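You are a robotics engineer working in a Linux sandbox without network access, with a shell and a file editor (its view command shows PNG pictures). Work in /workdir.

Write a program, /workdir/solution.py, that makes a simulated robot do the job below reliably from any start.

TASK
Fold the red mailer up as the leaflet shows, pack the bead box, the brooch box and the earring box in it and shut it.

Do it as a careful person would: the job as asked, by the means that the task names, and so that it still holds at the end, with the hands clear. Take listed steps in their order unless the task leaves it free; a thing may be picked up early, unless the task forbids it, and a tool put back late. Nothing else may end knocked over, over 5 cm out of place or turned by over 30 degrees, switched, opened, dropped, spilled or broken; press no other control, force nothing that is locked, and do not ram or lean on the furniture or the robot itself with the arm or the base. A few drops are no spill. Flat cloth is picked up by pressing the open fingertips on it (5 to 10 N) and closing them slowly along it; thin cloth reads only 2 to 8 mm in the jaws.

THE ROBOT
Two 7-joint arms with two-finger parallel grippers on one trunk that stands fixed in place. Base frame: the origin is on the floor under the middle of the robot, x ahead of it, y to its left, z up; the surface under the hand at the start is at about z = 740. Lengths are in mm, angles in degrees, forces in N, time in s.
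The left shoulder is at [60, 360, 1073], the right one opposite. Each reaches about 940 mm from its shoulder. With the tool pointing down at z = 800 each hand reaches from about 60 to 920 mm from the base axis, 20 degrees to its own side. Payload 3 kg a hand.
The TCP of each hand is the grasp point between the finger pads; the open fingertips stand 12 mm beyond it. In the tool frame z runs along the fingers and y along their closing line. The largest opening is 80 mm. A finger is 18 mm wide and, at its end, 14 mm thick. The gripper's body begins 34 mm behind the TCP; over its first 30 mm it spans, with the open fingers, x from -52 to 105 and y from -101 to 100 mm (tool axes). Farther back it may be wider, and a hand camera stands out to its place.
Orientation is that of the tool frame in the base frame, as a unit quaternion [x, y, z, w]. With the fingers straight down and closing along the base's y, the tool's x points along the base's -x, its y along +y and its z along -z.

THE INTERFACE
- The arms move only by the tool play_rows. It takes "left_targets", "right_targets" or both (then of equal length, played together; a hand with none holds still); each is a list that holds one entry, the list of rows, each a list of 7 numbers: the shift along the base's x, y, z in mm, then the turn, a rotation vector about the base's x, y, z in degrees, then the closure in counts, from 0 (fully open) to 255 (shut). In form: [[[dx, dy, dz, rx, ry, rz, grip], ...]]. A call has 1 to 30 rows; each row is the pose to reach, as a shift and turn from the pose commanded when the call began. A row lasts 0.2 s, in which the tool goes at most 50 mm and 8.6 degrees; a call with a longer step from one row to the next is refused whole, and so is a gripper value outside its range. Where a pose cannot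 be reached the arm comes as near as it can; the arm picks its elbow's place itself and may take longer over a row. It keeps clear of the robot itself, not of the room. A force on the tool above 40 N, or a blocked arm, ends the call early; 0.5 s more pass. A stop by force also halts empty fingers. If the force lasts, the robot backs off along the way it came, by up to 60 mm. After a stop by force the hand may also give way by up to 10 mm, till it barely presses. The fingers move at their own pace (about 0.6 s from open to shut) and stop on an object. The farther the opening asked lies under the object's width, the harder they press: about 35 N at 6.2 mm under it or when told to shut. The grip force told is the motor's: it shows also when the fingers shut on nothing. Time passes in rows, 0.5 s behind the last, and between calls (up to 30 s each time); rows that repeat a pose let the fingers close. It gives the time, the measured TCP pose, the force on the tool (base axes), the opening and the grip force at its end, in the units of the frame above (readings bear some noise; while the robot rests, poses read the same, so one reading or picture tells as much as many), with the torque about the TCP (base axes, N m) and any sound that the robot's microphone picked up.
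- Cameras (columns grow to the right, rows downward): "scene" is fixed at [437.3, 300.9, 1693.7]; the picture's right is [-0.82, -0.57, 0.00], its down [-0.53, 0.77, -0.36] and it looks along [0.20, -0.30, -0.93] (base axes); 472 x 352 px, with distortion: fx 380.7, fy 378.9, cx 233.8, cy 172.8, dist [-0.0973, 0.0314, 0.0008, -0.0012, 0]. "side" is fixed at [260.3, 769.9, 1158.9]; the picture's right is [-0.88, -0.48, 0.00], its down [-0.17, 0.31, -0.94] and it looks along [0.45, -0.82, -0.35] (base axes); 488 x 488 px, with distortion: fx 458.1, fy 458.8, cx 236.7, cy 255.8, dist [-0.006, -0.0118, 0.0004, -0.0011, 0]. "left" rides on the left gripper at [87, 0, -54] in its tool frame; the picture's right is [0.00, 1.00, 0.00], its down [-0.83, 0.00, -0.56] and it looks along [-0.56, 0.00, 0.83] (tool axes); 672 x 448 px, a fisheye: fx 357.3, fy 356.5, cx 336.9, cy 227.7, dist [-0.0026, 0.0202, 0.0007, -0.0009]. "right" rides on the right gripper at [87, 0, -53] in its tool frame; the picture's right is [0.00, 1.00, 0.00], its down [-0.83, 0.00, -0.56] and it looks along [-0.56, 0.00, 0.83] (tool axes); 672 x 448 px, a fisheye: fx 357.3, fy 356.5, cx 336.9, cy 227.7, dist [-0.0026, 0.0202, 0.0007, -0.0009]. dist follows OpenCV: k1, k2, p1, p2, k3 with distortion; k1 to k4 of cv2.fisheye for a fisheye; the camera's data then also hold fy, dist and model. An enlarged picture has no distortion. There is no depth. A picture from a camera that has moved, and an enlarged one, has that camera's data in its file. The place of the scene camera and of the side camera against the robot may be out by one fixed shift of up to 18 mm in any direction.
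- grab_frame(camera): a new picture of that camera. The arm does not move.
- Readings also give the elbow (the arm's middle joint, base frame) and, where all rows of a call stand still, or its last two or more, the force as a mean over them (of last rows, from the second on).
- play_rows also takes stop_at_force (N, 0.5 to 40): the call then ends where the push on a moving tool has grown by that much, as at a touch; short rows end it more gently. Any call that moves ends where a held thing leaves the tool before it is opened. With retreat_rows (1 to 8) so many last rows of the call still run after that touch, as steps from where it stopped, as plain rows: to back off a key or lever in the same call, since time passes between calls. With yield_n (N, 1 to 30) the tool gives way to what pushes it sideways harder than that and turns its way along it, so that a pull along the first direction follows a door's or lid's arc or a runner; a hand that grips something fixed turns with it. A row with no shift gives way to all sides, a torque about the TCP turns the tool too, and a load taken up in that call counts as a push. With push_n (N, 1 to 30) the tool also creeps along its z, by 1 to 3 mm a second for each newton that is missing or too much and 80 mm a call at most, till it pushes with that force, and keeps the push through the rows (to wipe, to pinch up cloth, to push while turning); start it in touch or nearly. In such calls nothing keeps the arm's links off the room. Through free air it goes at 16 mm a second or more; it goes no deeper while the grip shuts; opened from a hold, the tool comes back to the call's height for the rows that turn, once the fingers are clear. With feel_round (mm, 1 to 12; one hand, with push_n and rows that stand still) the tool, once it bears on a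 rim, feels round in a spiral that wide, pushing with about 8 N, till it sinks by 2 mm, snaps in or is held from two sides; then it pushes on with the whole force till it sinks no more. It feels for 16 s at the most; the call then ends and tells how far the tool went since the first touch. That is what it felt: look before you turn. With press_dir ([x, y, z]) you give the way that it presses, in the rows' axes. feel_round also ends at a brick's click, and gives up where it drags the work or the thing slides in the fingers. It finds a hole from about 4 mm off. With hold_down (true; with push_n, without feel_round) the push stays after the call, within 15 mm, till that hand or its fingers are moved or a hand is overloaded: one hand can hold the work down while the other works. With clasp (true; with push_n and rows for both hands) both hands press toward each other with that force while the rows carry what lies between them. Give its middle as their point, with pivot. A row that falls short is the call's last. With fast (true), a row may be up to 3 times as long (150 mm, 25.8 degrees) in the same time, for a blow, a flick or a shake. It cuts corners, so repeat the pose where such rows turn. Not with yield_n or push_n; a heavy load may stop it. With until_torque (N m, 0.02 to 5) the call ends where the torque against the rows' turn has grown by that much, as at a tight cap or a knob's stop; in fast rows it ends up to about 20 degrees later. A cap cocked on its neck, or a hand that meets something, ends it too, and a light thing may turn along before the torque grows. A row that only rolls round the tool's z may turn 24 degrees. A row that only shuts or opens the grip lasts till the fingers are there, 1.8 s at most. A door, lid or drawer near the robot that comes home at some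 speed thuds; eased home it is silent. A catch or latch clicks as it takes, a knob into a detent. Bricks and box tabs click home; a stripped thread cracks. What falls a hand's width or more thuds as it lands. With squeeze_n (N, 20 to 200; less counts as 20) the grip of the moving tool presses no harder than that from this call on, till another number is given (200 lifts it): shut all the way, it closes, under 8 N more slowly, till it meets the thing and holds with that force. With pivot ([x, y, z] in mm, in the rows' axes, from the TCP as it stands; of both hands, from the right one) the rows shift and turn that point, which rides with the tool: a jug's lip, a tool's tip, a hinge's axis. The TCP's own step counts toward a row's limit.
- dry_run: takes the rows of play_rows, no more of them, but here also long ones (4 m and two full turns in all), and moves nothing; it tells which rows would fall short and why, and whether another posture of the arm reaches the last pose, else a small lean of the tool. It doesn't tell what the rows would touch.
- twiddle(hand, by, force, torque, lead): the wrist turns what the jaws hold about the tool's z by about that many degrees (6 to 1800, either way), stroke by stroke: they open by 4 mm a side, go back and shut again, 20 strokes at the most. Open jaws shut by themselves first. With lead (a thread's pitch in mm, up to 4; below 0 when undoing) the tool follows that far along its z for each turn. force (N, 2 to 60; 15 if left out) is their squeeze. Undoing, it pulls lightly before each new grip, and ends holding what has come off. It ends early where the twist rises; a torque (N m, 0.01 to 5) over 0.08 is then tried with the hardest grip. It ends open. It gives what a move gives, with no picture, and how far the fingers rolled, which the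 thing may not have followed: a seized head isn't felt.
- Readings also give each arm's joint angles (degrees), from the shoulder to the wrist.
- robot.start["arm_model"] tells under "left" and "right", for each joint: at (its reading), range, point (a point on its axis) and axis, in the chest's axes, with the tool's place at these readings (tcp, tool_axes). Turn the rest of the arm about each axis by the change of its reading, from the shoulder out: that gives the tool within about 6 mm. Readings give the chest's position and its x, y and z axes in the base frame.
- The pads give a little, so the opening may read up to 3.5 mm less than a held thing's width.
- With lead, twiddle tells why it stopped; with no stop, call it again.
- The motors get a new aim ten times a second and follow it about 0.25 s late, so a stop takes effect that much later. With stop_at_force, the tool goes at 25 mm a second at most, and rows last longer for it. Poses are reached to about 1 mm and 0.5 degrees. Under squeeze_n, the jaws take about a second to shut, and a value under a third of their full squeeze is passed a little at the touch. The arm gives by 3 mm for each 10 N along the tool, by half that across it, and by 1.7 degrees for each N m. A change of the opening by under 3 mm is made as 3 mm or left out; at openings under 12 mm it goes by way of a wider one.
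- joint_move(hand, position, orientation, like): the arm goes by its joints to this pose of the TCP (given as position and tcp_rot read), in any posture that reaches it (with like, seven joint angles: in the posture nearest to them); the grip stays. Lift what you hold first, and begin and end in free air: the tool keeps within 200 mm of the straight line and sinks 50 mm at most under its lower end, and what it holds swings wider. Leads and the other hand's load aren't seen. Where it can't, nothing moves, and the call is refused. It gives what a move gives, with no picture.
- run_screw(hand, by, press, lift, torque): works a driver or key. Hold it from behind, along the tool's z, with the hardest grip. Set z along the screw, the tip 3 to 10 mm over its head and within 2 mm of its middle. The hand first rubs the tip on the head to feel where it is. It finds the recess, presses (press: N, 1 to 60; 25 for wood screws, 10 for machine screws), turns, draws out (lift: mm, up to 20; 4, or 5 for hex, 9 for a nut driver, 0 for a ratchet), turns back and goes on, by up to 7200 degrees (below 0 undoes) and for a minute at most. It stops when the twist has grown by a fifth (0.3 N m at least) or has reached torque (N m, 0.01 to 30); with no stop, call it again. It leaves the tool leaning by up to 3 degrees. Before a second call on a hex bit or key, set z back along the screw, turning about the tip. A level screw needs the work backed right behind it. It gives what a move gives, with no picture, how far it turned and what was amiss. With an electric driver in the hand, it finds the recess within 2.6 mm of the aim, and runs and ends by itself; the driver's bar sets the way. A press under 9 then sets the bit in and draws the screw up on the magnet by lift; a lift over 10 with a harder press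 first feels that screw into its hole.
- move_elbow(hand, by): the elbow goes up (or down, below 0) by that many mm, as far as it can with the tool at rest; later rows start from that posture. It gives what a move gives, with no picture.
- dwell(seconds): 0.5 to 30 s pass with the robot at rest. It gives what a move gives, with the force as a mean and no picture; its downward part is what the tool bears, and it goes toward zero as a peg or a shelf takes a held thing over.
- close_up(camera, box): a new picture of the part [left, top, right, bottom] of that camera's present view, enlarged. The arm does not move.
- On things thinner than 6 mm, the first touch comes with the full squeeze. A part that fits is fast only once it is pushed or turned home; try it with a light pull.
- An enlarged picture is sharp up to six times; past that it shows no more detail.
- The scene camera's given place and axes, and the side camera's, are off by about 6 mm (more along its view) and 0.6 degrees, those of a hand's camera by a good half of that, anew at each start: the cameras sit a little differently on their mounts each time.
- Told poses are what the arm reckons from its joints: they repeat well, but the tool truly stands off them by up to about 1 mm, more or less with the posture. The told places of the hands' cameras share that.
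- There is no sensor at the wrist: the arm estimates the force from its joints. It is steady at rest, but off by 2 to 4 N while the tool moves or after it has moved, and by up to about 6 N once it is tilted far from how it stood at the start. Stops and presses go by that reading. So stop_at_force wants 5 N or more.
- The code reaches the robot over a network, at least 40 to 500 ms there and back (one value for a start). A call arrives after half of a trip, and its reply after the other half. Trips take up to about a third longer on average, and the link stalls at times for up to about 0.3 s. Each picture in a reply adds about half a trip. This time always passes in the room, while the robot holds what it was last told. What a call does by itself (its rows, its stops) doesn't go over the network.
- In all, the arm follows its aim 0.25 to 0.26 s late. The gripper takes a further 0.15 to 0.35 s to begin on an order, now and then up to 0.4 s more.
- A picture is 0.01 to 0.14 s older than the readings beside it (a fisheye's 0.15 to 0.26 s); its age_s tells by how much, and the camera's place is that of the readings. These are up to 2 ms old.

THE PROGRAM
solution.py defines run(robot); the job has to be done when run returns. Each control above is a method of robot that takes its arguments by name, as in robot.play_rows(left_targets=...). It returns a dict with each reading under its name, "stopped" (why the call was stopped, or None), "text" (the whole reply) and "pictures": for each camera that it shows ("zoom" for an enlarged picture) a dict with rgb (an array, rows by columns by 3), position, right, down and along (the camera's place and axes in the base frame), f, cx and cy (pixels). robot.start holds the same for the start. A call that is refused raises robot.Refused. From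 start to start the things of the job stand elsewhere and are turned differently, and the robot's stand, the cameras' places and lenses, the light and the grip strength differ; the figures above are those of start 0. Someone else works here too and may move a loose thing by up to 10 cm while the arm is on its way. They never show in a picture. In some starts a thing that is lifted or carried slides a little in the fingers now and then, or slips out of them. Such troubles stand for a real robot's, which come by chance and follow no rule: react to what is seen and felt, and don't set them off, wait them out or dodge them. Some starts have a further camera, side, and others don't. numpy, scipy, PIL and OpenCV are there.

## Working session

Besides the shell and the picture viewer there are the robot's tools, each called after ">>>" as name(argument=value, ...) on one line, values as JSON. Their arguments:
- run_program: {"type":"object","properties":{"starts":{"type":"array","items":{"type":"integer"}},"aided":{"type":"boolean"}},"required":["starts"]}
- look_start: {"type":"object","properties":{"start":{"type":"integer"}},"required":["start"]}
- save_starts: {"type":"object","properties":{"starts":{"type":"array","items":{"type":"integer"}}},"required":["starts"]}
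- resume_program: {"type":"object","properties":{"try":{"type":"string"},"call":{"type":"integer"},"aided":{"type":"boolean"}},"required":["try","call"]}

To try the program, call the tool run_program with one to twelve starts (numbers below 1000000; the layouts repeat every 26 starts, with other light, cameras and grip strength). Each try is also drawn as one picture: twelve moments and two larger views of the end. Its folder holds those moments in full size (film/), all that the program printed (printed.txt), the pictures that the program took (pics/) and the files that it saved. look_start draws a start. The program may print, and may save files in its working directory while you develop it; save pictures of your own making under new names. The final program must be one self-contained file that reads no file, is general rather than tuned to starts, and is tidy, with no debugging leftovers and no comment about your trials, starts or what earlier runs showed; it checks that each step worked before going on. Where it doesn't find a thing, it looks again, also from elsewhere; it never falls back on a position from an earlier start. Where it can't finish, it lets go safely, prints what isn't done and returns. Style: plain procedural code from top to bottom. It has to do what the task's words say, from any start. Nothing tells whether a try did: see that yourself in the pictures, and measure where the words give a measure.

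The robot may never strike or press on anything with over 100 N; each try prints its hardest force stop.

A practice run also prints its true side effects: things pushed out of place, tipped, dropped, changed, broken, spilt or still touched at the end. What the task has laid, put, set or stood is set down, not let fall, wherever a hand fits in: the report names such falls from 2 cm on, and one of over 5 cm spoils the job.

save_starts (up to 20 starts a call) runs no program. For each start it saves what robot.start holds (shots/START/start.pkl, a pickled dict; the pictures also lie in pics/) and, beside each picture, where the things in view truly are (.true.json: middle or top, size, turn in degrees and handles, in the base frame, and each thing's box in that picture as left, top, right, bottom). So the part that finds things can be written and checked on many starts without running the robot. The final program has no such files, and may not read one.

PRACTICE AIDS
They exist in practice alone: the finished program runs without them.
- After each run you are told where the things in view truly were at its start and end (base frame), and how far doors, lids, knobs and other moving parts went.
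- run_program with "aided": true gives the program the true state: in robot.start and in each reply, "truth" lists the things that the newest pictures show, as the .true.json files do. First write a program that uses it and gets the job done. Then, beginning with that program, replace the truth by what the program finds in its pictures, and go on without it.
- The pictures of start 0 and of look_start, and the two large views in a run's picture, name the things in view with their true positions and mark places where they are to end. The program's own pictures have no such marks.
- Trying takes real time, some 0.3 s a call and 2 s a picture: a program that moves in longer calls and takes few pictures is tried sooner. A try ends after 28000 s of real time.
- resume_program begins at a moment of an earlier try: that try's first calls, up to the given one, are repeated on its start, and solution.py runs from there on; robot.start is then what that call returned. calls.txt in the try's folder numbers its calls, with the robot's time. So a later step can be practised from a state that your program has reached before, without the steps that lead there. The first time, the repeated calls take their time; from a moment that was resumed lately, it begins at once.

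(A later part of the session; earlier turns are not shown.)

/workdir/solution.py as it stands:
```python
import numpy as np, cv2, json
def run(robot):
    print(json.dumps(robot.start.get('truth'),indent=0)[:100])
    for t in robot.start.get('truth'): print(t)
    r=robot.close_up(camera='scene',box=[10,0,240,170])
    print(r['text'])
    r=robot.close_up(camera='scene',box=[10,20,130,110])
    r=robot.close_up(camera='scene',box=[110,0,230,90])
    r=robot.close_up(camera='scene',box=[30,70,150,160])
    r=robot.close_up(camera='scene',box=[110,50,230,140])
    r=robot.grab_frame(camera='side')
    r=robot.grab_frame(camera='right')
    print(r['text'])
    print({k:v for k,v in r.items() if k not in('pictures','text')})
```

View /workdir/v/a.png

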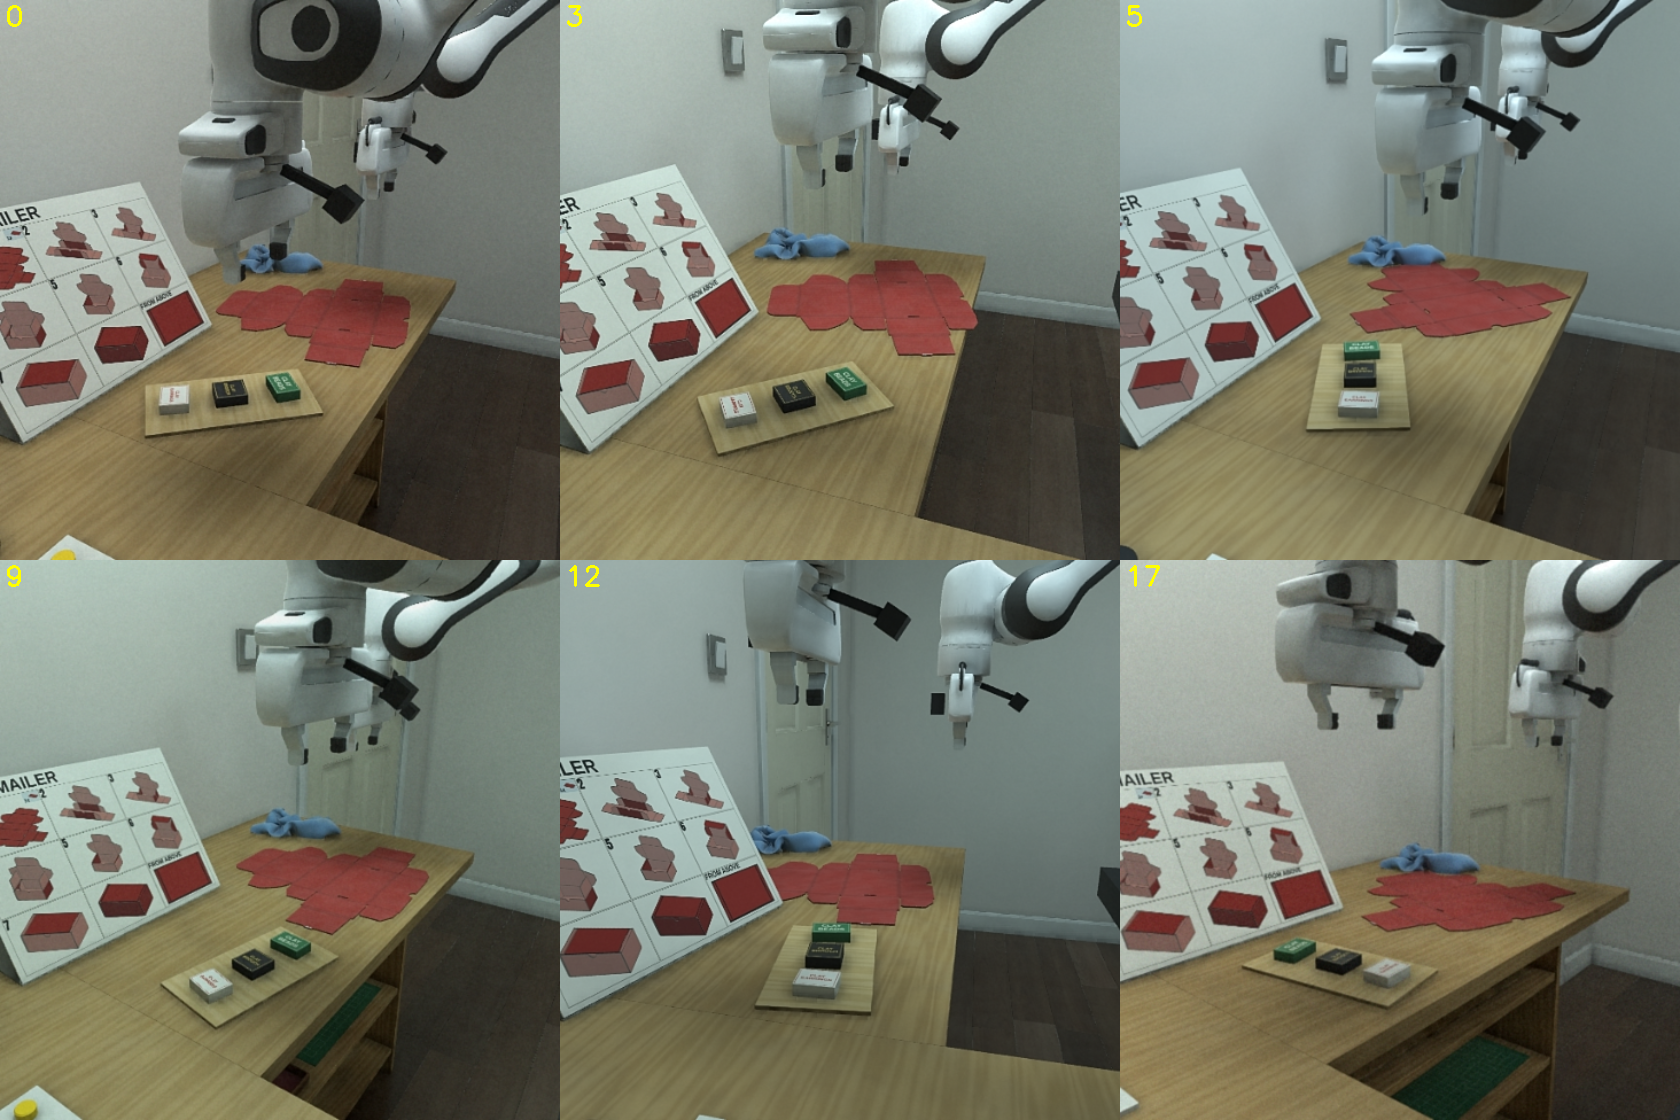

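```bash
mkdir -p /workdir/dev; cd /workdir/dev; cat > lib0.py <<'E'
import numpy as np, cv2, json, pickle
from scipy.spatial.transform import Rotation as Rot
A=np.array
TABLE=740.0
S={'robot':None,'cmd':{},'grip':{},'last':None}
def unit(v):
    v=A(v,float); return v/np.linalg.norm(v)
def rz(a): return Rot.from_euler('z',a,degrees=True).as_matrix()
def rv(axis,a): return Rot.from_rotvec(unit(axis)*np.radians(a)).as_matrix()
def frame(z,x):
    z=unit(z); x=A(x,float); x=unit(x-z*(x@z)); return np.column_stack([x,np.cross(z,x),z])
DOWN=frame([0,0,-1],[-1,0,0])
def measured(h,r=None):
    r=r or S['last']
    return A(r[h+'_position'],float),Rot.from_quat(r[h+'_tcp_rot']).as_matrix()
def init(robot):
    S['robot']=robot; r=robot.start
    if 'left_position' not in r: r=robot.dwell(seconds=0.5)
    S['last']=r
    for h in('left','right'):
        S['cmd'][h]=measured(h); S['grip'][h]=r[h+'_grip_width']
def counts(w): return float(np.clip(round(255*(1-w/80.0)),0,255))
def interp(p0,R0,p1,R1,n):
    w=Rot.from_matrix(R1@R0.T).as_rotvec()
    return [(p0+(p1-p0)*k/n,Rot.from_rotvec(w*k/n).as_matrix()@R0) for k in range(1,n+1)]
def nsteps(p0,R0,p1,R1,step,rstep):
    return max(1,int(np.ceil(max(np.linalg.norm(p1-p0)/step,np.degrees(Rot.from_matrix(R1@R0.T).magnitude())/rstep)-1e-6)))
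def play(paths,**kw):
    """paths: hand -> list of (p,R,width)"""
    n=max(len(v) for v in paths.values())
    paths={h:v+[v[-1]]*(n-len(v)) for h,v in paths.items()}
    for i in range(0,n,30):
        args={}
        for h,v in paths.items():
            p0,R0=S['cmd'][h]
            args[h+'_targets']=[[[*map(float,p-p0),*map(float,np.degrees(Rot.from_matrix(R@R0.T).as_rotvec())),counts(w)] for p,R,w in v[i:i+30]]]
        r=S['robot'].play_rows(**args,**kw); S['last']=r
        for h,v in paths.items():
            p,R,w=v[i:i+30][-1]; S['cmd'][h]=(p,R); S['grip'][h]=w
        if r['stopped'] or 'push_n' in kw or 'yield_n' in kw:
            for h in paths: S['cmd'][h]=measured(h)
            if r['stopped']: break
    return r
def path(h,pts,step=40,rstep=8):
    p0,R0=S['cmd'][h]; w=S['grip'][h]; out=[]
    for q in pts:
        p1=p0 if q[0] is None else A(q[0],float)
        R1=R0 if len(q)<2 or q[1] is None else q[1]
        if len(q)>2 and q[2] is not None: w=q[2]
        out+=[(p,R,w) for p,R in interp(p0,R0,p1,R1,nsteps(p0,R0,p1,R1,step,rstep))]
        p0,R0=p1,R1
    return out
def go(h,p=None,R=None,w=None,step=40,rstep=8,**kw):
    return play({h:path(h,[(p,R,w)],step,rstep)},**kw)
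def via(h,pts,step=40,rstep=8,**kw):
    return play({h:path(h,pts,step,rstep)},**kw)
def project(c,P):
    d=A(P,float).reshape(-1,3)-c['position']
    x,y,z=d@c['right'],d@c['down'],d@c['along']
    m=c.get('model')
    if m=='fisheye':
        r=np.hypot(x,y)+1e-9; t=np.arctan2(r,z); k=c['dist']
        s=t*(1+k[0]*t**2+k[1]*t**4+k[2]*t**6+k[3]*t**8)/r
        u,v=x*s,y*s
    else:
        u,v=x/z,y/z
        if m=='radial':
            k=c['dist']; r2=np.minimum(u*u+v*v,2); s=1+k[0]*r2+k[1]*r2**2+k[4]*r2**3
            u,v=u*s+2*k[2]*u*v+k[3]*(r2+2*u*u),v*s+k[2]*(r2+2*v*v)+2*k[3]*u*v
    return np.column_stack([c['f']*u+c['cx'],c.get('fy',c['f'])*v+c['cy']])
def truth(r=None):
    return {t['name'].replace('red mailer ',''):t for t in (r or S['last']).get('truth',[])}
def save(name,obj): pickle.dump(obj,open(name+'.pkl','wb'))
E
cat > e1.py <<'E'
def run(robot):
    init(robot)
    T=truth(robot.start); m=T['red mailer']; c=A(m['centre']); Rm=rz(m['yaw'])
    r=go('left',[560,330,1000])
    print(r['text']); print(r.keys(), r['pictures'].keys())
    # camera looks straight down
    look=rv([0,1,0],34)@DOWN
    P=[]
    for u,v in [(0,60),(120,0),(-120,0),(0,200),(0,-50)]:
        q=c+Rm@A([u,v,0])+[0,0,290]
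        r=go('right',q-look@A([87,0,-54]),look)
        r=robot.grab_frame(camera='right'); P.append(r['pictures']['right'])
        if v==60:
            for bx in [(186,24,486,224),(186,224,486,424)]:
                P.append(robot.close_up(camera='right',box=list(bx))['pictures']['zoom'])
        else:
            P.append(robot.close_up(camera='right',box=[186,124,486,324])['pictures']['zoom'])
    save('blank',(P,m))
    # look at right fingers from left camera
    go('right',[560,-100,900],DOWN)
    Rl=frame([0,-np.cos(np.radians(34)),np.sin(np.radians(-34))],[0,0,-1])
    for Rl in [frame([0,-np.cos(np.radians(34)),-np.sin(np.radians(34))],[0,0,-1])]:
        r=go('left',A([560,150,905])-Rl@A([87,0,-54]),Rl)
        print(r['text'])
    P=[]
    for a,w in[(0,80),(90,80),(90,0),(-90,30)]:
        r=go('right',None,rz(a)@DOWN,w); r=robot.dwell(seconds=1)
        P.append((r['right_position'],r['right_tcp_rot'],r['right_grip_width'],robot.grab_frame(camera='left')['pictures']['left'],robot.close_up(camera='left',box=[216,110,456,270])['pictures']['zoom']))
    save('fingers',P)
E
cat > mk.sh <<'E'
#!/bin/bash
cd /workdir/dev; cat "$@" > ../solution.py
E
chmod +x mk.sh; ./mk.sh lib0.py e1.py
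```

```text
(no output)
```

>>> run_program(starts=[9], aided=true)

```text
start 9: the program ran to its end; ended at 41 s after 35 calls; force stops 0; side effects: none; picture: runs/004_start9/film.png
truly, at the start (base frame, mm): red mailer middle [593.0, -130.0, 741.0], turned -87.0 degrees; bead box middle [564.0, 173.0, 754.0], turned 173.0 degrees; red mailer inside top [597.0, -130.0, 743.0], turned -87.0 degrees; brooch box middle [580.0, 250.0, 754.0], turned 168.0 degrees; earring box middle [596.0, 326.0, 754.0], turned 164.0 degrees; red mailer right back ear middle [680.0, -234.0, 741.0], turned to 0.0 degrees (shut 90.0, open 0.0); red mailer right outer wall middle [599.0, -250.0, 741.0], turned to -0.0 degrees (shut 90.0, open 0.0); red mailer back wall middle [677.0, -126.0, 741.0], turned to -0.0 degrees (shut 90.0, open 0.0); red mailer right wall top middle [601.0, -285.0, 741.0], turned to -0.0 degrees (shut 90.0, open 0.0); red mailer right inner wall middle [603.0, -319.0, 741.0], turned to -0.0 degrees (shut 90.0, open 0.0); red mailer right lid wing middle [762.0, -222.0, 741.0], turned to 0.0 degrees (shut 90.0, open 0.0); red mailer right front ear middle [517.0, -242.0, 741.0], turned to -0.0 degrees (shut 90.0, open 0.0); red mailer lid middle [758.0, -122.0, 741.0], turned to -0.0 degrees (shut 90.0, open 0.0); red mailer front wall middle [511.0, -134.0, 741.0], turned to 0.0 degrees (shut 90.0, open 0.0); red mailer left back ear middle [670.0, -19.0, 741.0], turned to 0.0 degrees (shut 90.0, open 0.0); red mailer left outer wall middle [588.0, -10.0, 741.0], turned to -0.0 degrees (shut 90.0, open 0.0)
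truly, at the end (base frame, mm): red mailer middle [593.0, -130.0, 741.0], turned -87.0 degrees; bead box middle [564.0, 173.0, 754.0], turned 173.0 degrees; red mailer inside top [597.0, -130.0, 743.0], turned -87.0 degrees; brooch box middle [580.0, 250.0, 754.0], turned 168.0 degrees; earring box middle [596.0, 326.0, 754.0], turned 164.0 degrees; red mailer left front ear middle [507.0, -27.0, 741.0], turned to -0.0 degrees (shut 90.0, open 0.0); red mailer left inner wall middle [584.0, 58.0, 741.0], turned to -0.0 degrees (shut 90.0, open 0.0); red mailer left wall top middle [586.0, 24.0, 741.0], turned to -0.0 degrees (shut 90.0, open 0.0); red mailer left outer wall middle [588.0, -10.0, 741.0], turned to -0.0 degrees (shut 90.0, open 0.0); red mailer front wall middle [511.0, -134.0, 741.0], turned to 0.0 degrees (shut 90.0, open 0.0); red mailer left back ear middle [670.0, -19.0, 741.0], turned to 0.0 degrees (shut 90.0, open 0.0); narrow plywood board middle [580.0, 250.0, 743.0], turned 168.0 degrees; red mailer left lid wing middle [753.0, -22.0, 741.0], turned to 0.0 degrees (shut 90.0, open 0.0); red mailer back wall middle [677.0, -126.0, 741.0], turned to -0.0 degrees (shut 90.0, open 0.0); red mailer right front ear middle [517.0, -242.0, 741.0], turned to -0.0 degrees (shut 90.0, open 0.0); red mailer lid middle [758.0, -122.0, 741.0], turned to -0.0 degrees (shut 90.0, open 0.0)
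truly, parts that move: red mailer right back ear turns from 90 (shut) to 0 (open) degrees: 0 at the start, 0 to 0 on the way, 0 at the end; red mailer right outer wall turns from 90 (shut) to 0 (open) degrees: -0 at the start, -0 to -0 on the way, -0 at the end; red mailer back wall turns from 90 (shut) to 0 (open) degrees: -0 at the start, -0 to -0 on the way, -0 at the end; red mailer right wall top turns from 90 (shut) to 0 (open) degrees: -0 at the start, -0 to -0 on the way, -0 at the end; red mailer right inner wall turns from 90 (shut) to 0 (open) degrees: -0 at the start, -0 to -0 on the way, -0 at the end; red mailer right lid wing turns from 90 (shut) to 0 (open) degrees: 0 at the start, 0 to 0 on the way, 0 at the end; red mailer right front ear turns from 90 (shut) to 0 (open) degrees: -0 at the start, -0 to -0 on the way, -0 at the end; red mailer lid turns from 90 (shut) to 0 (open) degrees: -0 at the start, -0 to -0 on the way, -0 at the end
clock: 1.6
left_position: [560.0, 330.1, 1000.5]
left_tcp_rot: [-0.001, 1.0, -0.001, -0.001]
left_ft_force: [-1.3, -0.2, -1.0]
left_torque: [0.03, -0.06, -0.07]
left_grip_width: 80.0
left_grasp_force: 0.1
left_joint angles: [2.0, -2.8, 1.4, 133.0, 0.2, 49.8, 3.3]
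left_elbow: [127.0, 355.9, 1393.1]
right_position: [640.5, -204.1, 1014.3]
right_tcp_rot: [-0.001, 1.0, 0.0, 0.001]
right_ft_force: [0.1, -0.4, 0.7]
right_torque: [0.15, -0.1, 0.1]
right_grip_width: 80.0
right_grasp_force: 0.1
right_joint angles: [10.8, 12.2, 4.4, 111.3, -1.2, 56.5, 15.8]
right_elbow: [203.1, -326.0, 1364.0]
left joints allow a turn about the tool's z of: [210.0, -110.0]
chest position: [-0.3, -0.3, 1073.0]
chest axes: [[1.0, 0.0, 0.0003], [0.0, 1.0, 0.0001], [-0.0003, -0.0001, 1.0]]
dict_keys(['stopped', 'text', 'clock', 'left_position', 'left_tcp_rot', 'left_ft_force', 'left_torque', 'left_grip_width', 'left_grasp_force', 'left_joint angles', 'left_elbow', 'right_position', 'right_tcp_rot', 'right_ft_force', 'right_torque', 'right_grip_width', 'right_grasp_force', 'right_joint angles', 'right_elbow', "left joints allow a turn about the tool's z of", 'chest position', 'chest axes', 'truth', 'pictures']) dict_keys([])
clock: 19.3
left_position: [560.2, 56.1, 947.4]
left_tcp_rot: [0.625, 0.624, -0.331, 0.331]
left_ft_force: [-0.7, 2.5, -2.7]
left_torque: [-0.36, 0.19, -0.08]
left_grip_width: 80.0
left_grasp_force: 0.0
left_joint angles: [12.4, 14.6, 8.9, 126.6, 79.3, 49.8, -131.1]
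left_elbow: [212.0, 313.1, 1357.9]
right_position: [388.6, -10.1, 900.4]
right_tcp_rot: [0.002, 1.0, -0.002, 0.0]
right_ft_force: [-0.1, 0.3, -0.5]
right_torque: [-0.11, -0.17, 0.17]
right_grip_width: 80.0
right_grasp_force: 0.0
right_joint angles: [25.5, 5.4, 21.1, 141.1, -3.7, 34.0, 49.8]
right_elbow: [143.1, -286.9, 1379.8]
left joints allow a turn about the tool's z of: [70.0, -250.0]
chest position: [-0.0, -0.1, 1073.0]
chest axes: [[1.0, 0.0, 0.0], [0.0, 1.0, -0.0001], [0.0, 0.0001, 1.0]]
```

```bash
cd /workdir/dev; ls ../runs/004_start9; cat > t.py <<'E'
from lib0 import *
P,m=pickle.load(open('../runs/004_start9/blank.pkl','rb'))
for c in P: print(c['position'],c['along'],c['rgb'].shape,c['f'])
F=pickle.load(open('../runs/004_start9/fingers.pkl','rb'))
for f in F: print(f[:3])
cv2.imwrite('../v/a.png',np.vstack([np.hstack([P[i]['rgb'],P[j]['rgb']]) for i,j in[(0,3),(5,7)]])[:,:,::-1])
E
python3 t.py; cat ../runs/004_start9/calls.txt | head -40
```

```text
blank.pkl
calls.txt
film
film.png
fingers.pkl
pics
printed.txt
solution.py
[ 652.5 -126.2 1030.8] [ 3.7e-03  9.0e-04 -1.0e+00] (448, 672, 3) 357.3
[ 652.5 -126.3 1030.9] [ 0.0034  0.001  -1.    ] (672, 672, 3) 665.3
[ 652.5 -126.4 1030.8] [ 0.0034  0.001  -1.    ] (672, 672, 3) 671.5
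[ 599.1 -250.2 1030.7] [ 0.0042  0.002  -1.    ] (448, 672, 3) 357.3
[ 598.9 -250.1 1030.6] [ 0.0035  0.0013 -1.    ] (672, 672, 3) 730.2
[ 586.6   -9.6 1030.6] [ 3.4e-03  2.0e-04 -1.0e+00] (448, 672, 3) 357.3
[ 586.6   -9.9 1030.5] [ 3.2e-03  8.0e-04 -1.0e+00] (672, 672, 3) 730.2
[ 620.9  -29.  1030.1] [ 0.0041  0.0017 -1.    ] (448, 672, 3) 357.3
[ 620.8  -29.1 1030.3] [ 0.0037  0.0017 -1.    ] (672, 672, 3) 730.2
[ 370.6  -43.  1030.4] [ 0.0044  0.0022 -1.    ] (448, 672, 3) 357.3
[ 370.9  -43.1 1030.4] [ 0.0036  0.0018 -1.    ] (672, 672, 3) 730.2
([388.6, -10.2, 900.4], [0.002, 1.0, -0.002, 0.0], 80.0)
([388.2, -10.0, 900.4], [-0.707, 0.708, -0.001, 0.0], 80.0)
([388.2, -10.0, 900.4], [-0.707, 0.708, -0.001, 0.0], 0.0)
([388.4, -10.1, 900.3], [0.708, 0.706, 0.0, 0.001], 30.0)
1 1.6 s play_rows
2 3.5 s play_rows
3 3.7 s grab_frame
4 4.0 s close_up
5 4.3 s close_up
6 6.0 s play_rows
7 6.2 s grab_frame
8 6.4 s close_up
9 8.4 s play_rows
10 8.6 s grab_frame
11 8.8 s close_up
12 10.3 s play_rows
13 10.5 s grab_frame
14 10.8 s close_up
15 13.4 s play_rows
16 13.6 s grab_frame
17 13.8 s close_up
18 16.0 s play_rows
19 19.3 s play_rows
20 20.2 s play_rows
21 21.9 s dwell
22 22.0 s grab_frame
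23 22.3 s close_up
24 25.5 s play_rows
25 27.2 s dwell
26 27.4 s grab_frame
27 27.6 s close_up
28 29.4 s play_rows
29 31.1 s dwell
30 31.2 s grab_frame
31 31.5 s close_up
32 39.0 s play_rows
33 40.7 s dwell
34 40.8 s grab_frame
35 41.1 s close_up
```

View /workdir/v/a.png

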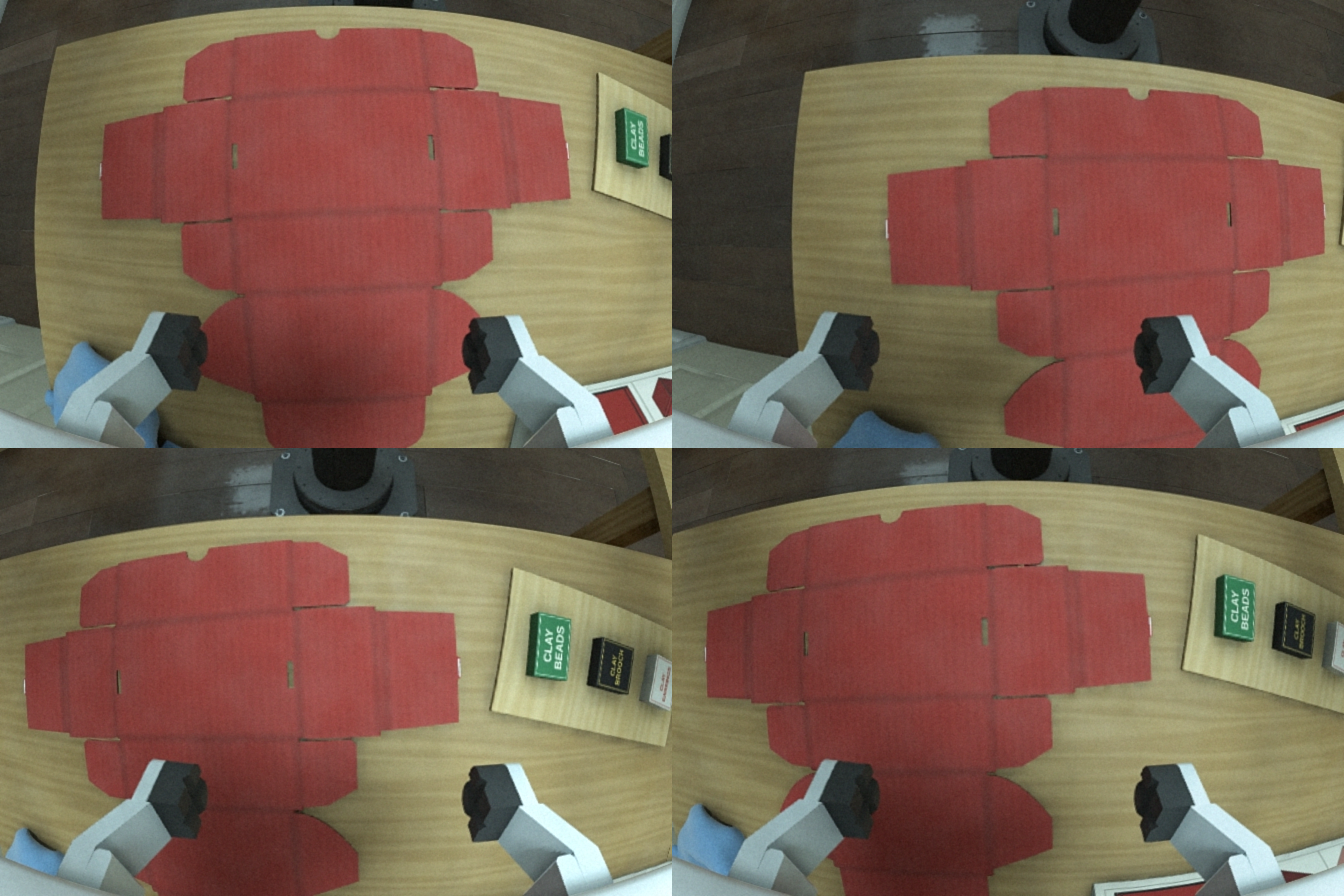

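```bash
cd /workdir/dev; cat > t.py <<'E'
from lib0 import *
P,m=pickle.load(open('../runs/004_start9/blank.pkl','rb'))
def rect(c,cen,yaw,u0,u1,v0,v1,k,z=742.5):
    U,V=np.meshgrid(np.arange(u0,u1,1/k),np.arange(v1,v0,-1/k))
    W=np.stack([U,V,0*U],-1).reshape(-1,3)@rz(yaw).T+[cen[0],cen[1],z]
    uv=project(c,W).reshape(*U.shape,2).astype(np.float32)
    im=cv2.remap(c['rgb'],uv[...,0],uv[...,1],cv2.INTER_CUBIC)[:,:,::-1].copy()
    for u in range(int(np.ceil(u0/20)*20),u1,20):
        for v in range(int(np.ceil(v0/20)*20),v1,20):
            cv2.circle(im,(int((u-u0)*k),int((v1-v)*k)),1,(255,255,0),-1)
        cv2.putText(im,str(u),(int((u-u0)*k)-12,12),0,0.4,(255,255,255),1)
    for v in range(int(np.ceil(v0/20)*20),v1,20): cv2.putText(im,str(v),(0,int((v1-v)*k)+4),0,0.4,(255,255,255),1)
    return im
if __name__=='__main__':
  cv2.imwrite('../v/a.png',rect(P[0],m['centre'],m['yaw'],-240,240,-130,290,2.6))
  cv2.imwrite('../v/b.png',rect(P[4],m['centre'],m['yaw'],0,240,-125,125,5))
  F=pickle.load(open('../runs/004_start9/fingers.pkl','rb'))
  cv2.imwrite('../v/c.png',np.vstack([np.hstack([F[i][3]['rgb'] for i in ii]) for ii in[(0,1),(2,3)]])[:,:,::-1])
E
python3 t.py
```

```text
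(no output)
```

View /workdir/v/a.png

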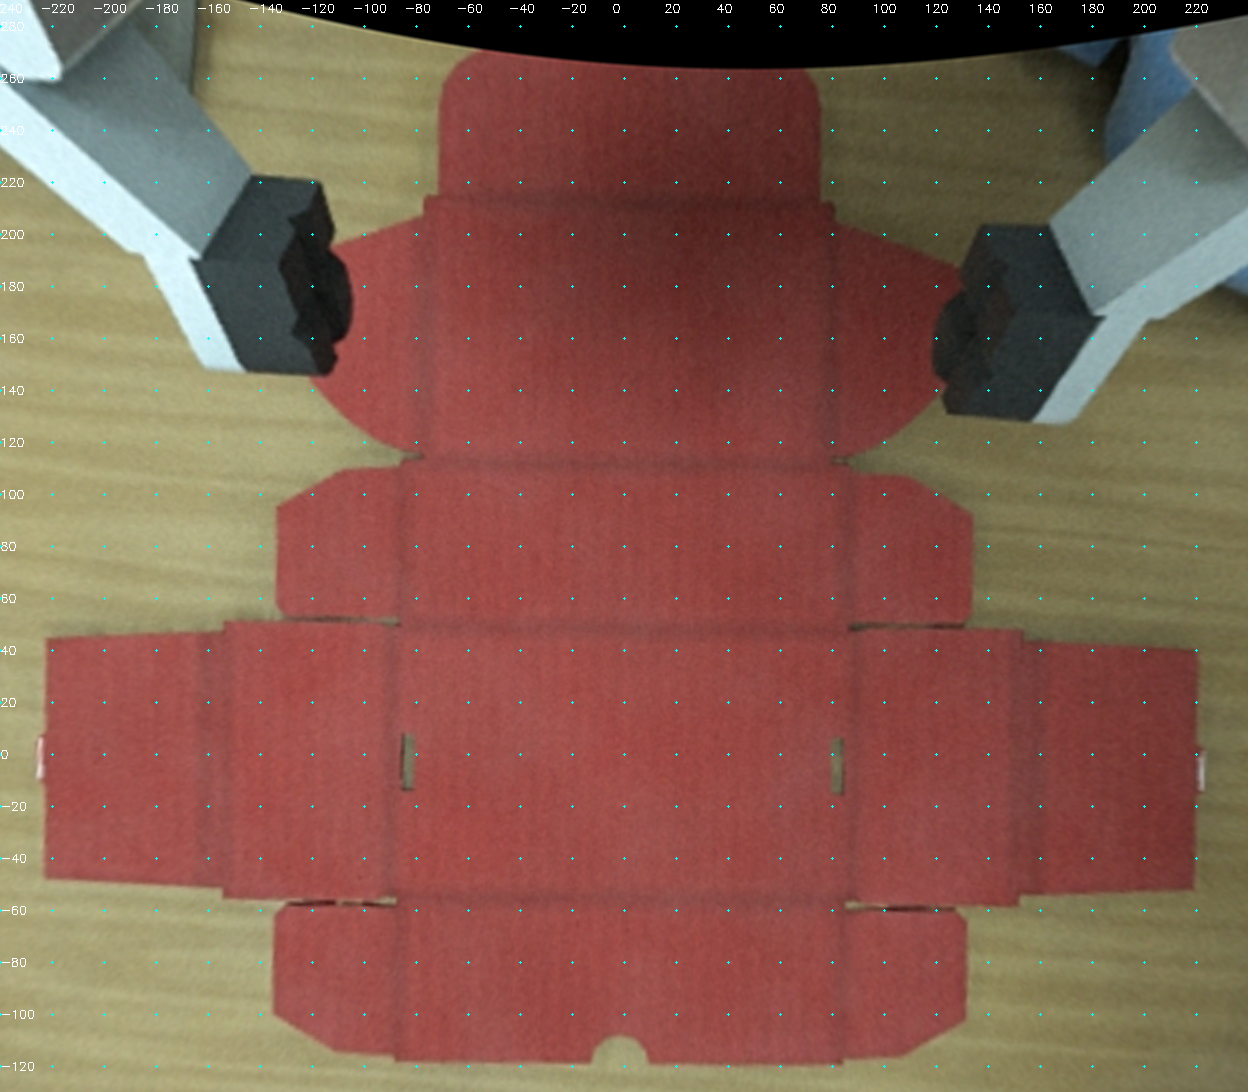

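View /workdir/v/b.png

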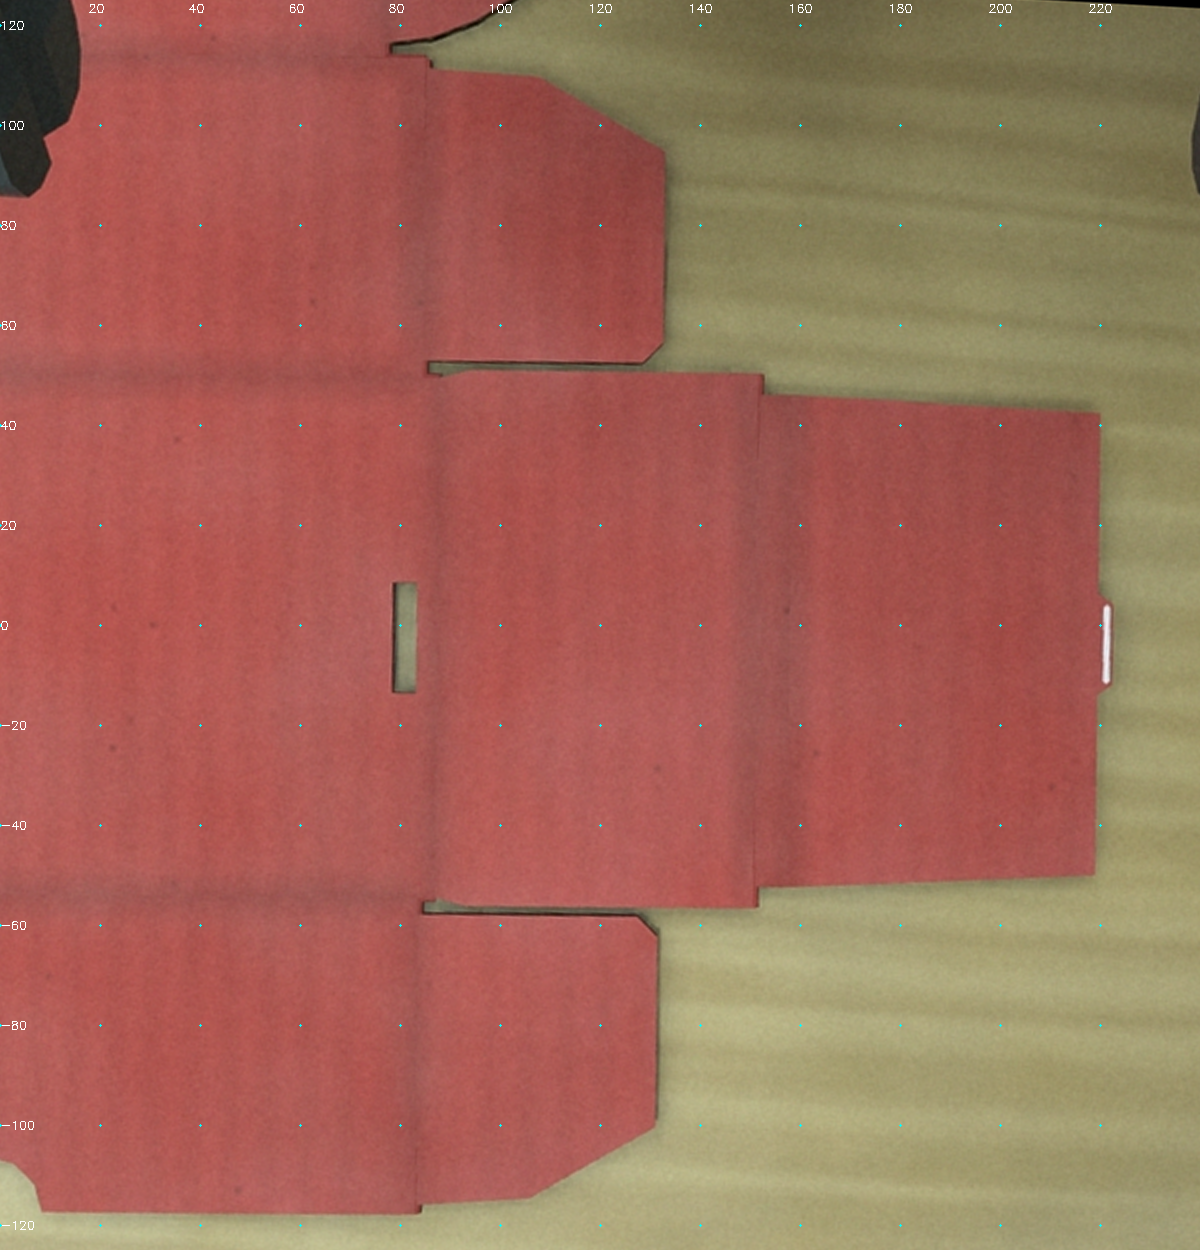

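```bash
cd /workdir/dev; python3 - <<'E'
import re
s=open('lib0.py').read()
s=s.replace("""        if r['stopped'] or 'push_n' in kw or 'yield_n' in kw:
""","""        extra=[l for l in r['text'].split('\\n') if not l.startswith(('clock','left_','right_','chest','left joints','right joints'))]
        if extra or r['stopped']: print('  !',r['clock'],r['stopped'],extra)
        for h in paths:
            e=np.linalg.norm(measured(h)[0]-S['cmd'][h][0])
            if e>6 and not r['stopped']: print('  ! off',h,round(e,1)); S['cmd'][h]=measured(h)
        if r['stopped'] or 'push_n' in kw or 'yield_n' in kw:
""")
open('lib0.py','w').write(s)
E
cat > e1.py <<'E'
def run(robot):
    init(robot)
    go('right',[560,-100,900],DOWN)
    Rl=frame([0,-np.cos(np.radians(34)),-np.sin(np.radians(34))],[0,0,-1])
    Rl=frame([0,-np.cos(np.radians(34)),np.sin(np.radians(34))],[0,0,1])
    Rl=frame([0,-np.cos(np.radians(34)),-np.sin(np.radians(34))],[0,0,-1])
    go('left',A([560,230,985])-Rl@A([87,0,-54]),Rl)
    r=go('left',A([560,200,895])-Rl@A([87,0,-54]),Rl)
    P=[]
    for a,w in[(0,80),(90,80),(90,0),(45,30)]:
        r=go('right',None,rz(a)@DOWN,w); r=robot.dwell(seconds=1)
        c=robot.grab_frame(camera='left')['pictures']['left']
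        x,y=project(c,A(r['right_position'])+[0,0,15])[0].astype(int)
        P.append((r['right_position'],r['right_tcp_rot'],r['right_grip_width'],c,robot.close_up(camera='left',box=[int(x-70),int(y-60),int(x+70),int(y+60)])['pictures']['zoom']))
    save('fingers',P)
    go('left',[560,300,1000],DOWN)
    r=go('right',[900,-100,1000],rv([0,1,0],34)@DOWN)
    print(r['text'])
E
./mk.sh lib0.py e1.py
```

```text
(no output)
```

>>> run_program(starts=[9])

```text
start 9: the program ran to its end; ended at 28 s after 21 calls; force stops 0; side effects: none; picture: runs/005_start9/film.png
truly, at the start (base frame, mm): red mailer middle [593.0, -130.0, 741.0], turned -87.0 degrees; bead box middle [564.0, 173.0, 754.0], turned 173.0 degrees; red mailer inside top [597.0, -130.0, 743.0], turned -87.0 degrees; brooch box middle [580.0, 250.0, 754.0], turned 168.0 degrees; earring box middle [596.0, 326.0, 754.0], turned 164.0 degrees; red mailer right back ear middle [680.0, -234.0, 741.0], turned to 0.0 degrees (shut 90.0, open 0.0); red mailer right outer wall middle [599.0, -250.0, 741.0], turned to -0.0 degrees (shut 90.0, open 0.0); red mailer back wall middle [677.0, -126.0, 741.0], turned to -0.0 degrees (shut 90.0, open 0.0); red mailer right wall top middle [601.0, -285.0, 741.0], turned to -0.0 degrees (shut 90.0, open 0.0); red mailer right inner wall middle [603.0, -319.0, 741.0], turned to -0.0 degrees (shut 90.0, open 0.0); red mailer right lid wing middle [762.0, -222.0, 741.0], turned to 0.0 degrees (shut 90.0, open 0.0); red mailer right front ear middle [517.0, -242.0, 741.0], turned to -0.0 degrees (shut 90.0, open 0.0); red mailer lid middle [758.0, -122.0, 741.0], turned to -0.0 degrees (shut 90.0, open 0.0); red mailer front wall middle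 [511.0, -134.0, 741.0], turned to 0.0 degrees (shut 90.0, open 0.0); red mailer left back ear middle [670.0, -19.0, 741.0], turned to 0.0 degrees (shut 90.0, open 0.0); red mailer left outer wall middle [588.0, -10.0, 741.0], turned to -0.0 degrees (shut 90.0, open 0.0)
truly, at the end (base frame, mm): red mailer middle [593.0, -130.0, 741.0], turned -87.0 degrees; bead box middle [564.0, 173.0, 754.0], turned 173.0 degrees; red mailer inside top [597.0, -130.0, 743.0], turned -87.0 degrees; brooch box middle [580.0, 250.0, 754.0], turned 168.0 degrees; earring box middle [596.0, 326.0, 754.0], turned 164.0 degrees; red mailer lid middle [758.0, -122.0, 741.0], turned to -0.0 degrees (shut 90.0, open 0.0); red mailer back wall middle [677.0, -126.0, 741.0], turned to -0.0 degrees (shut 90.0, open 0.0); red mailer left lid wing middle [753.0, -22.0, 741.0], turned to 0.0 degrees (shut 90.0, open 0.0); red mailer tuck flap middle [835.0, -119.0, 741.0], turned to -0.0 degrees (shut 90.0, open 0.0); red mailer left back ear middle [670.0, -19.0, 741.0], turned to 0.0 degrees (shut 90.0, open 0.0); red mailer right lid wing middle [762.0, -222.0, 741.0], turned to 0.0 degrees (shut 90.0, open 0.0); red mailer right back ear middle [680.0, -234.0, 741.0], turned to 0.0 degrees (shut 90.0, open 0.0); narrow plywood board middle [580.0, 250.0, 743.0], turned 168.0 degrees; red mailer left outer wall middle [588.0, -10.0, 741.0], turned to -0.0 degrees (shut 90.0, open 0.0); red mailer left wall top middle [586.0, 24.0, 741.0], turned to -0.0 degrees (shut 90.0, open 0.0); red mailer right outer wall middle [599.0, -250.0, 741.0], turned to -0.0 degrees (shut 90.0, open 0.0)
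truly, parts that move: red mailer right back ear turns from 90 (shut) to 0 (open) degrees: 0 at the start, 0 to 0 on the way, 0 at the end; red mailer right outer wall turns from 90 (shut) to 0 (open) degrees: -0 at the start, -0 to -0 on the way, -0 at the end; red mailer back wall turns from 90 (shut) to 0 (open) degrees: -0 at the start, -0 to -0 on the way, -0 at the end; red mailer right wall top turns from 90 (shut) to 0 (open) degrees: -0 at the start, -0 to -0 on the way, -0 at the end; red mailer right inner wall turns from 90 (shut) to 0 (open) degrees: -0 at the start, -0 to -0 on the way, -0 at the end; red mailer right lid wing turns from 90 (shut) to 0 (open) degrees: 0 at the start, 0 to 0 on the way, 0 at the end; red mailer right front ear turns from 90 (shut) to 0 (open) degrees: -0 at the start, -0 to -0 on the way, -0 at the end; red mailer lid turns from 90 (shut) to 0 (open) degrees: -0 at the start, -0 to -0 on the way, -0 at the end
  ! 28.1 None ['right hand out of reach, approached as far as the arm can: row 5 (row 5: the arm is stretched; short by 7.0 mm and 1.0 degrees)']
  ! off right 163.3
clock: 28.1
left_position: [560.3, 300.1, 999.8]
left_tcp_rot: [0.001, 1.0, 0.0, 0.0]
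left_ft_force: [0.4, -0.5, -0.7]
left_torque: [0.09, 0.24, -0.05]
left_grip_width: 80.0
left_grasp_force: 0.0
left_joint angles: [26.1, -2.6, -19.2, 132.7, -1.1, 49.7, 7.5]
left_elbow: [129.2, 356.1, 1391.9]
right_position: [743.3, -100.5, 953.9]
right_tcp_rot: [-0.182, 0.97, 0.002, -0.16]
right_ft_force: [0.9, -0.3, -0.7]
right_torque: [0.15, 0.1, 0.15]
right_grip_width: 30.0
right_grasp_force: 0.1
right_joint angles: [17.5, 66.0, 8.0, 28.9, -3.7, 103.5, 0.4]
right_elbow: [364.0, -252.1, 1126.9]
right hand out of reach, approached as far as the arm can: row 5 (row 5: the arm is stretched; short by 7.0 mm and 1.0 degrees)
right joints allow a turn about the tool's z of: [120.0, -210.0]
chest position: [0.3, -0.1, 1073.0]
chest axes: [[1.0, 0.0, -0.0002], [0.0, 1.0, 0.0], [0.0002, 0.0, 1.0]]
```

```bash
cd /workdir/dev; cat > t2.py <<'E'
from lib0 import *
F=pickle.load(open('../runs/005_start9/fingers.pkl','rb'))
out=[]
for p,q,w,c0,c in F:
    k=6
    U,V=np.meshgrid(np.arange(-60,60,1/k),np.arange(60,-25,-1/k))
    W=np.stack([U,0*U,V],-1).reshape(-1,3)+p
    uv=project(c,W).reshape(*U.shape,2).astype(np.float32)
    im=cv2.remap(c['rgb'],uv[...,0],uv[...,1],cv2.INTER_CUBIC)[:,:,::-1].copy()
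    im=np.clip(255*(im/255.)**0.6,0,255).astype(np.uint8)
    for u in range(-60,60,10):
        for v in range(-20,60,10): cv2.circle(im,((u+60)*k,(60-v)*k),2 if u==v==0 else 1,(0,0,255),-1)
    out.append(im)
cv2.imwrite('../v/a.png',np.vstack([np.hstack(out[:2]),np.hstack(out[2:])]))
E
python3 t2.py
```

```text
(no output)
```

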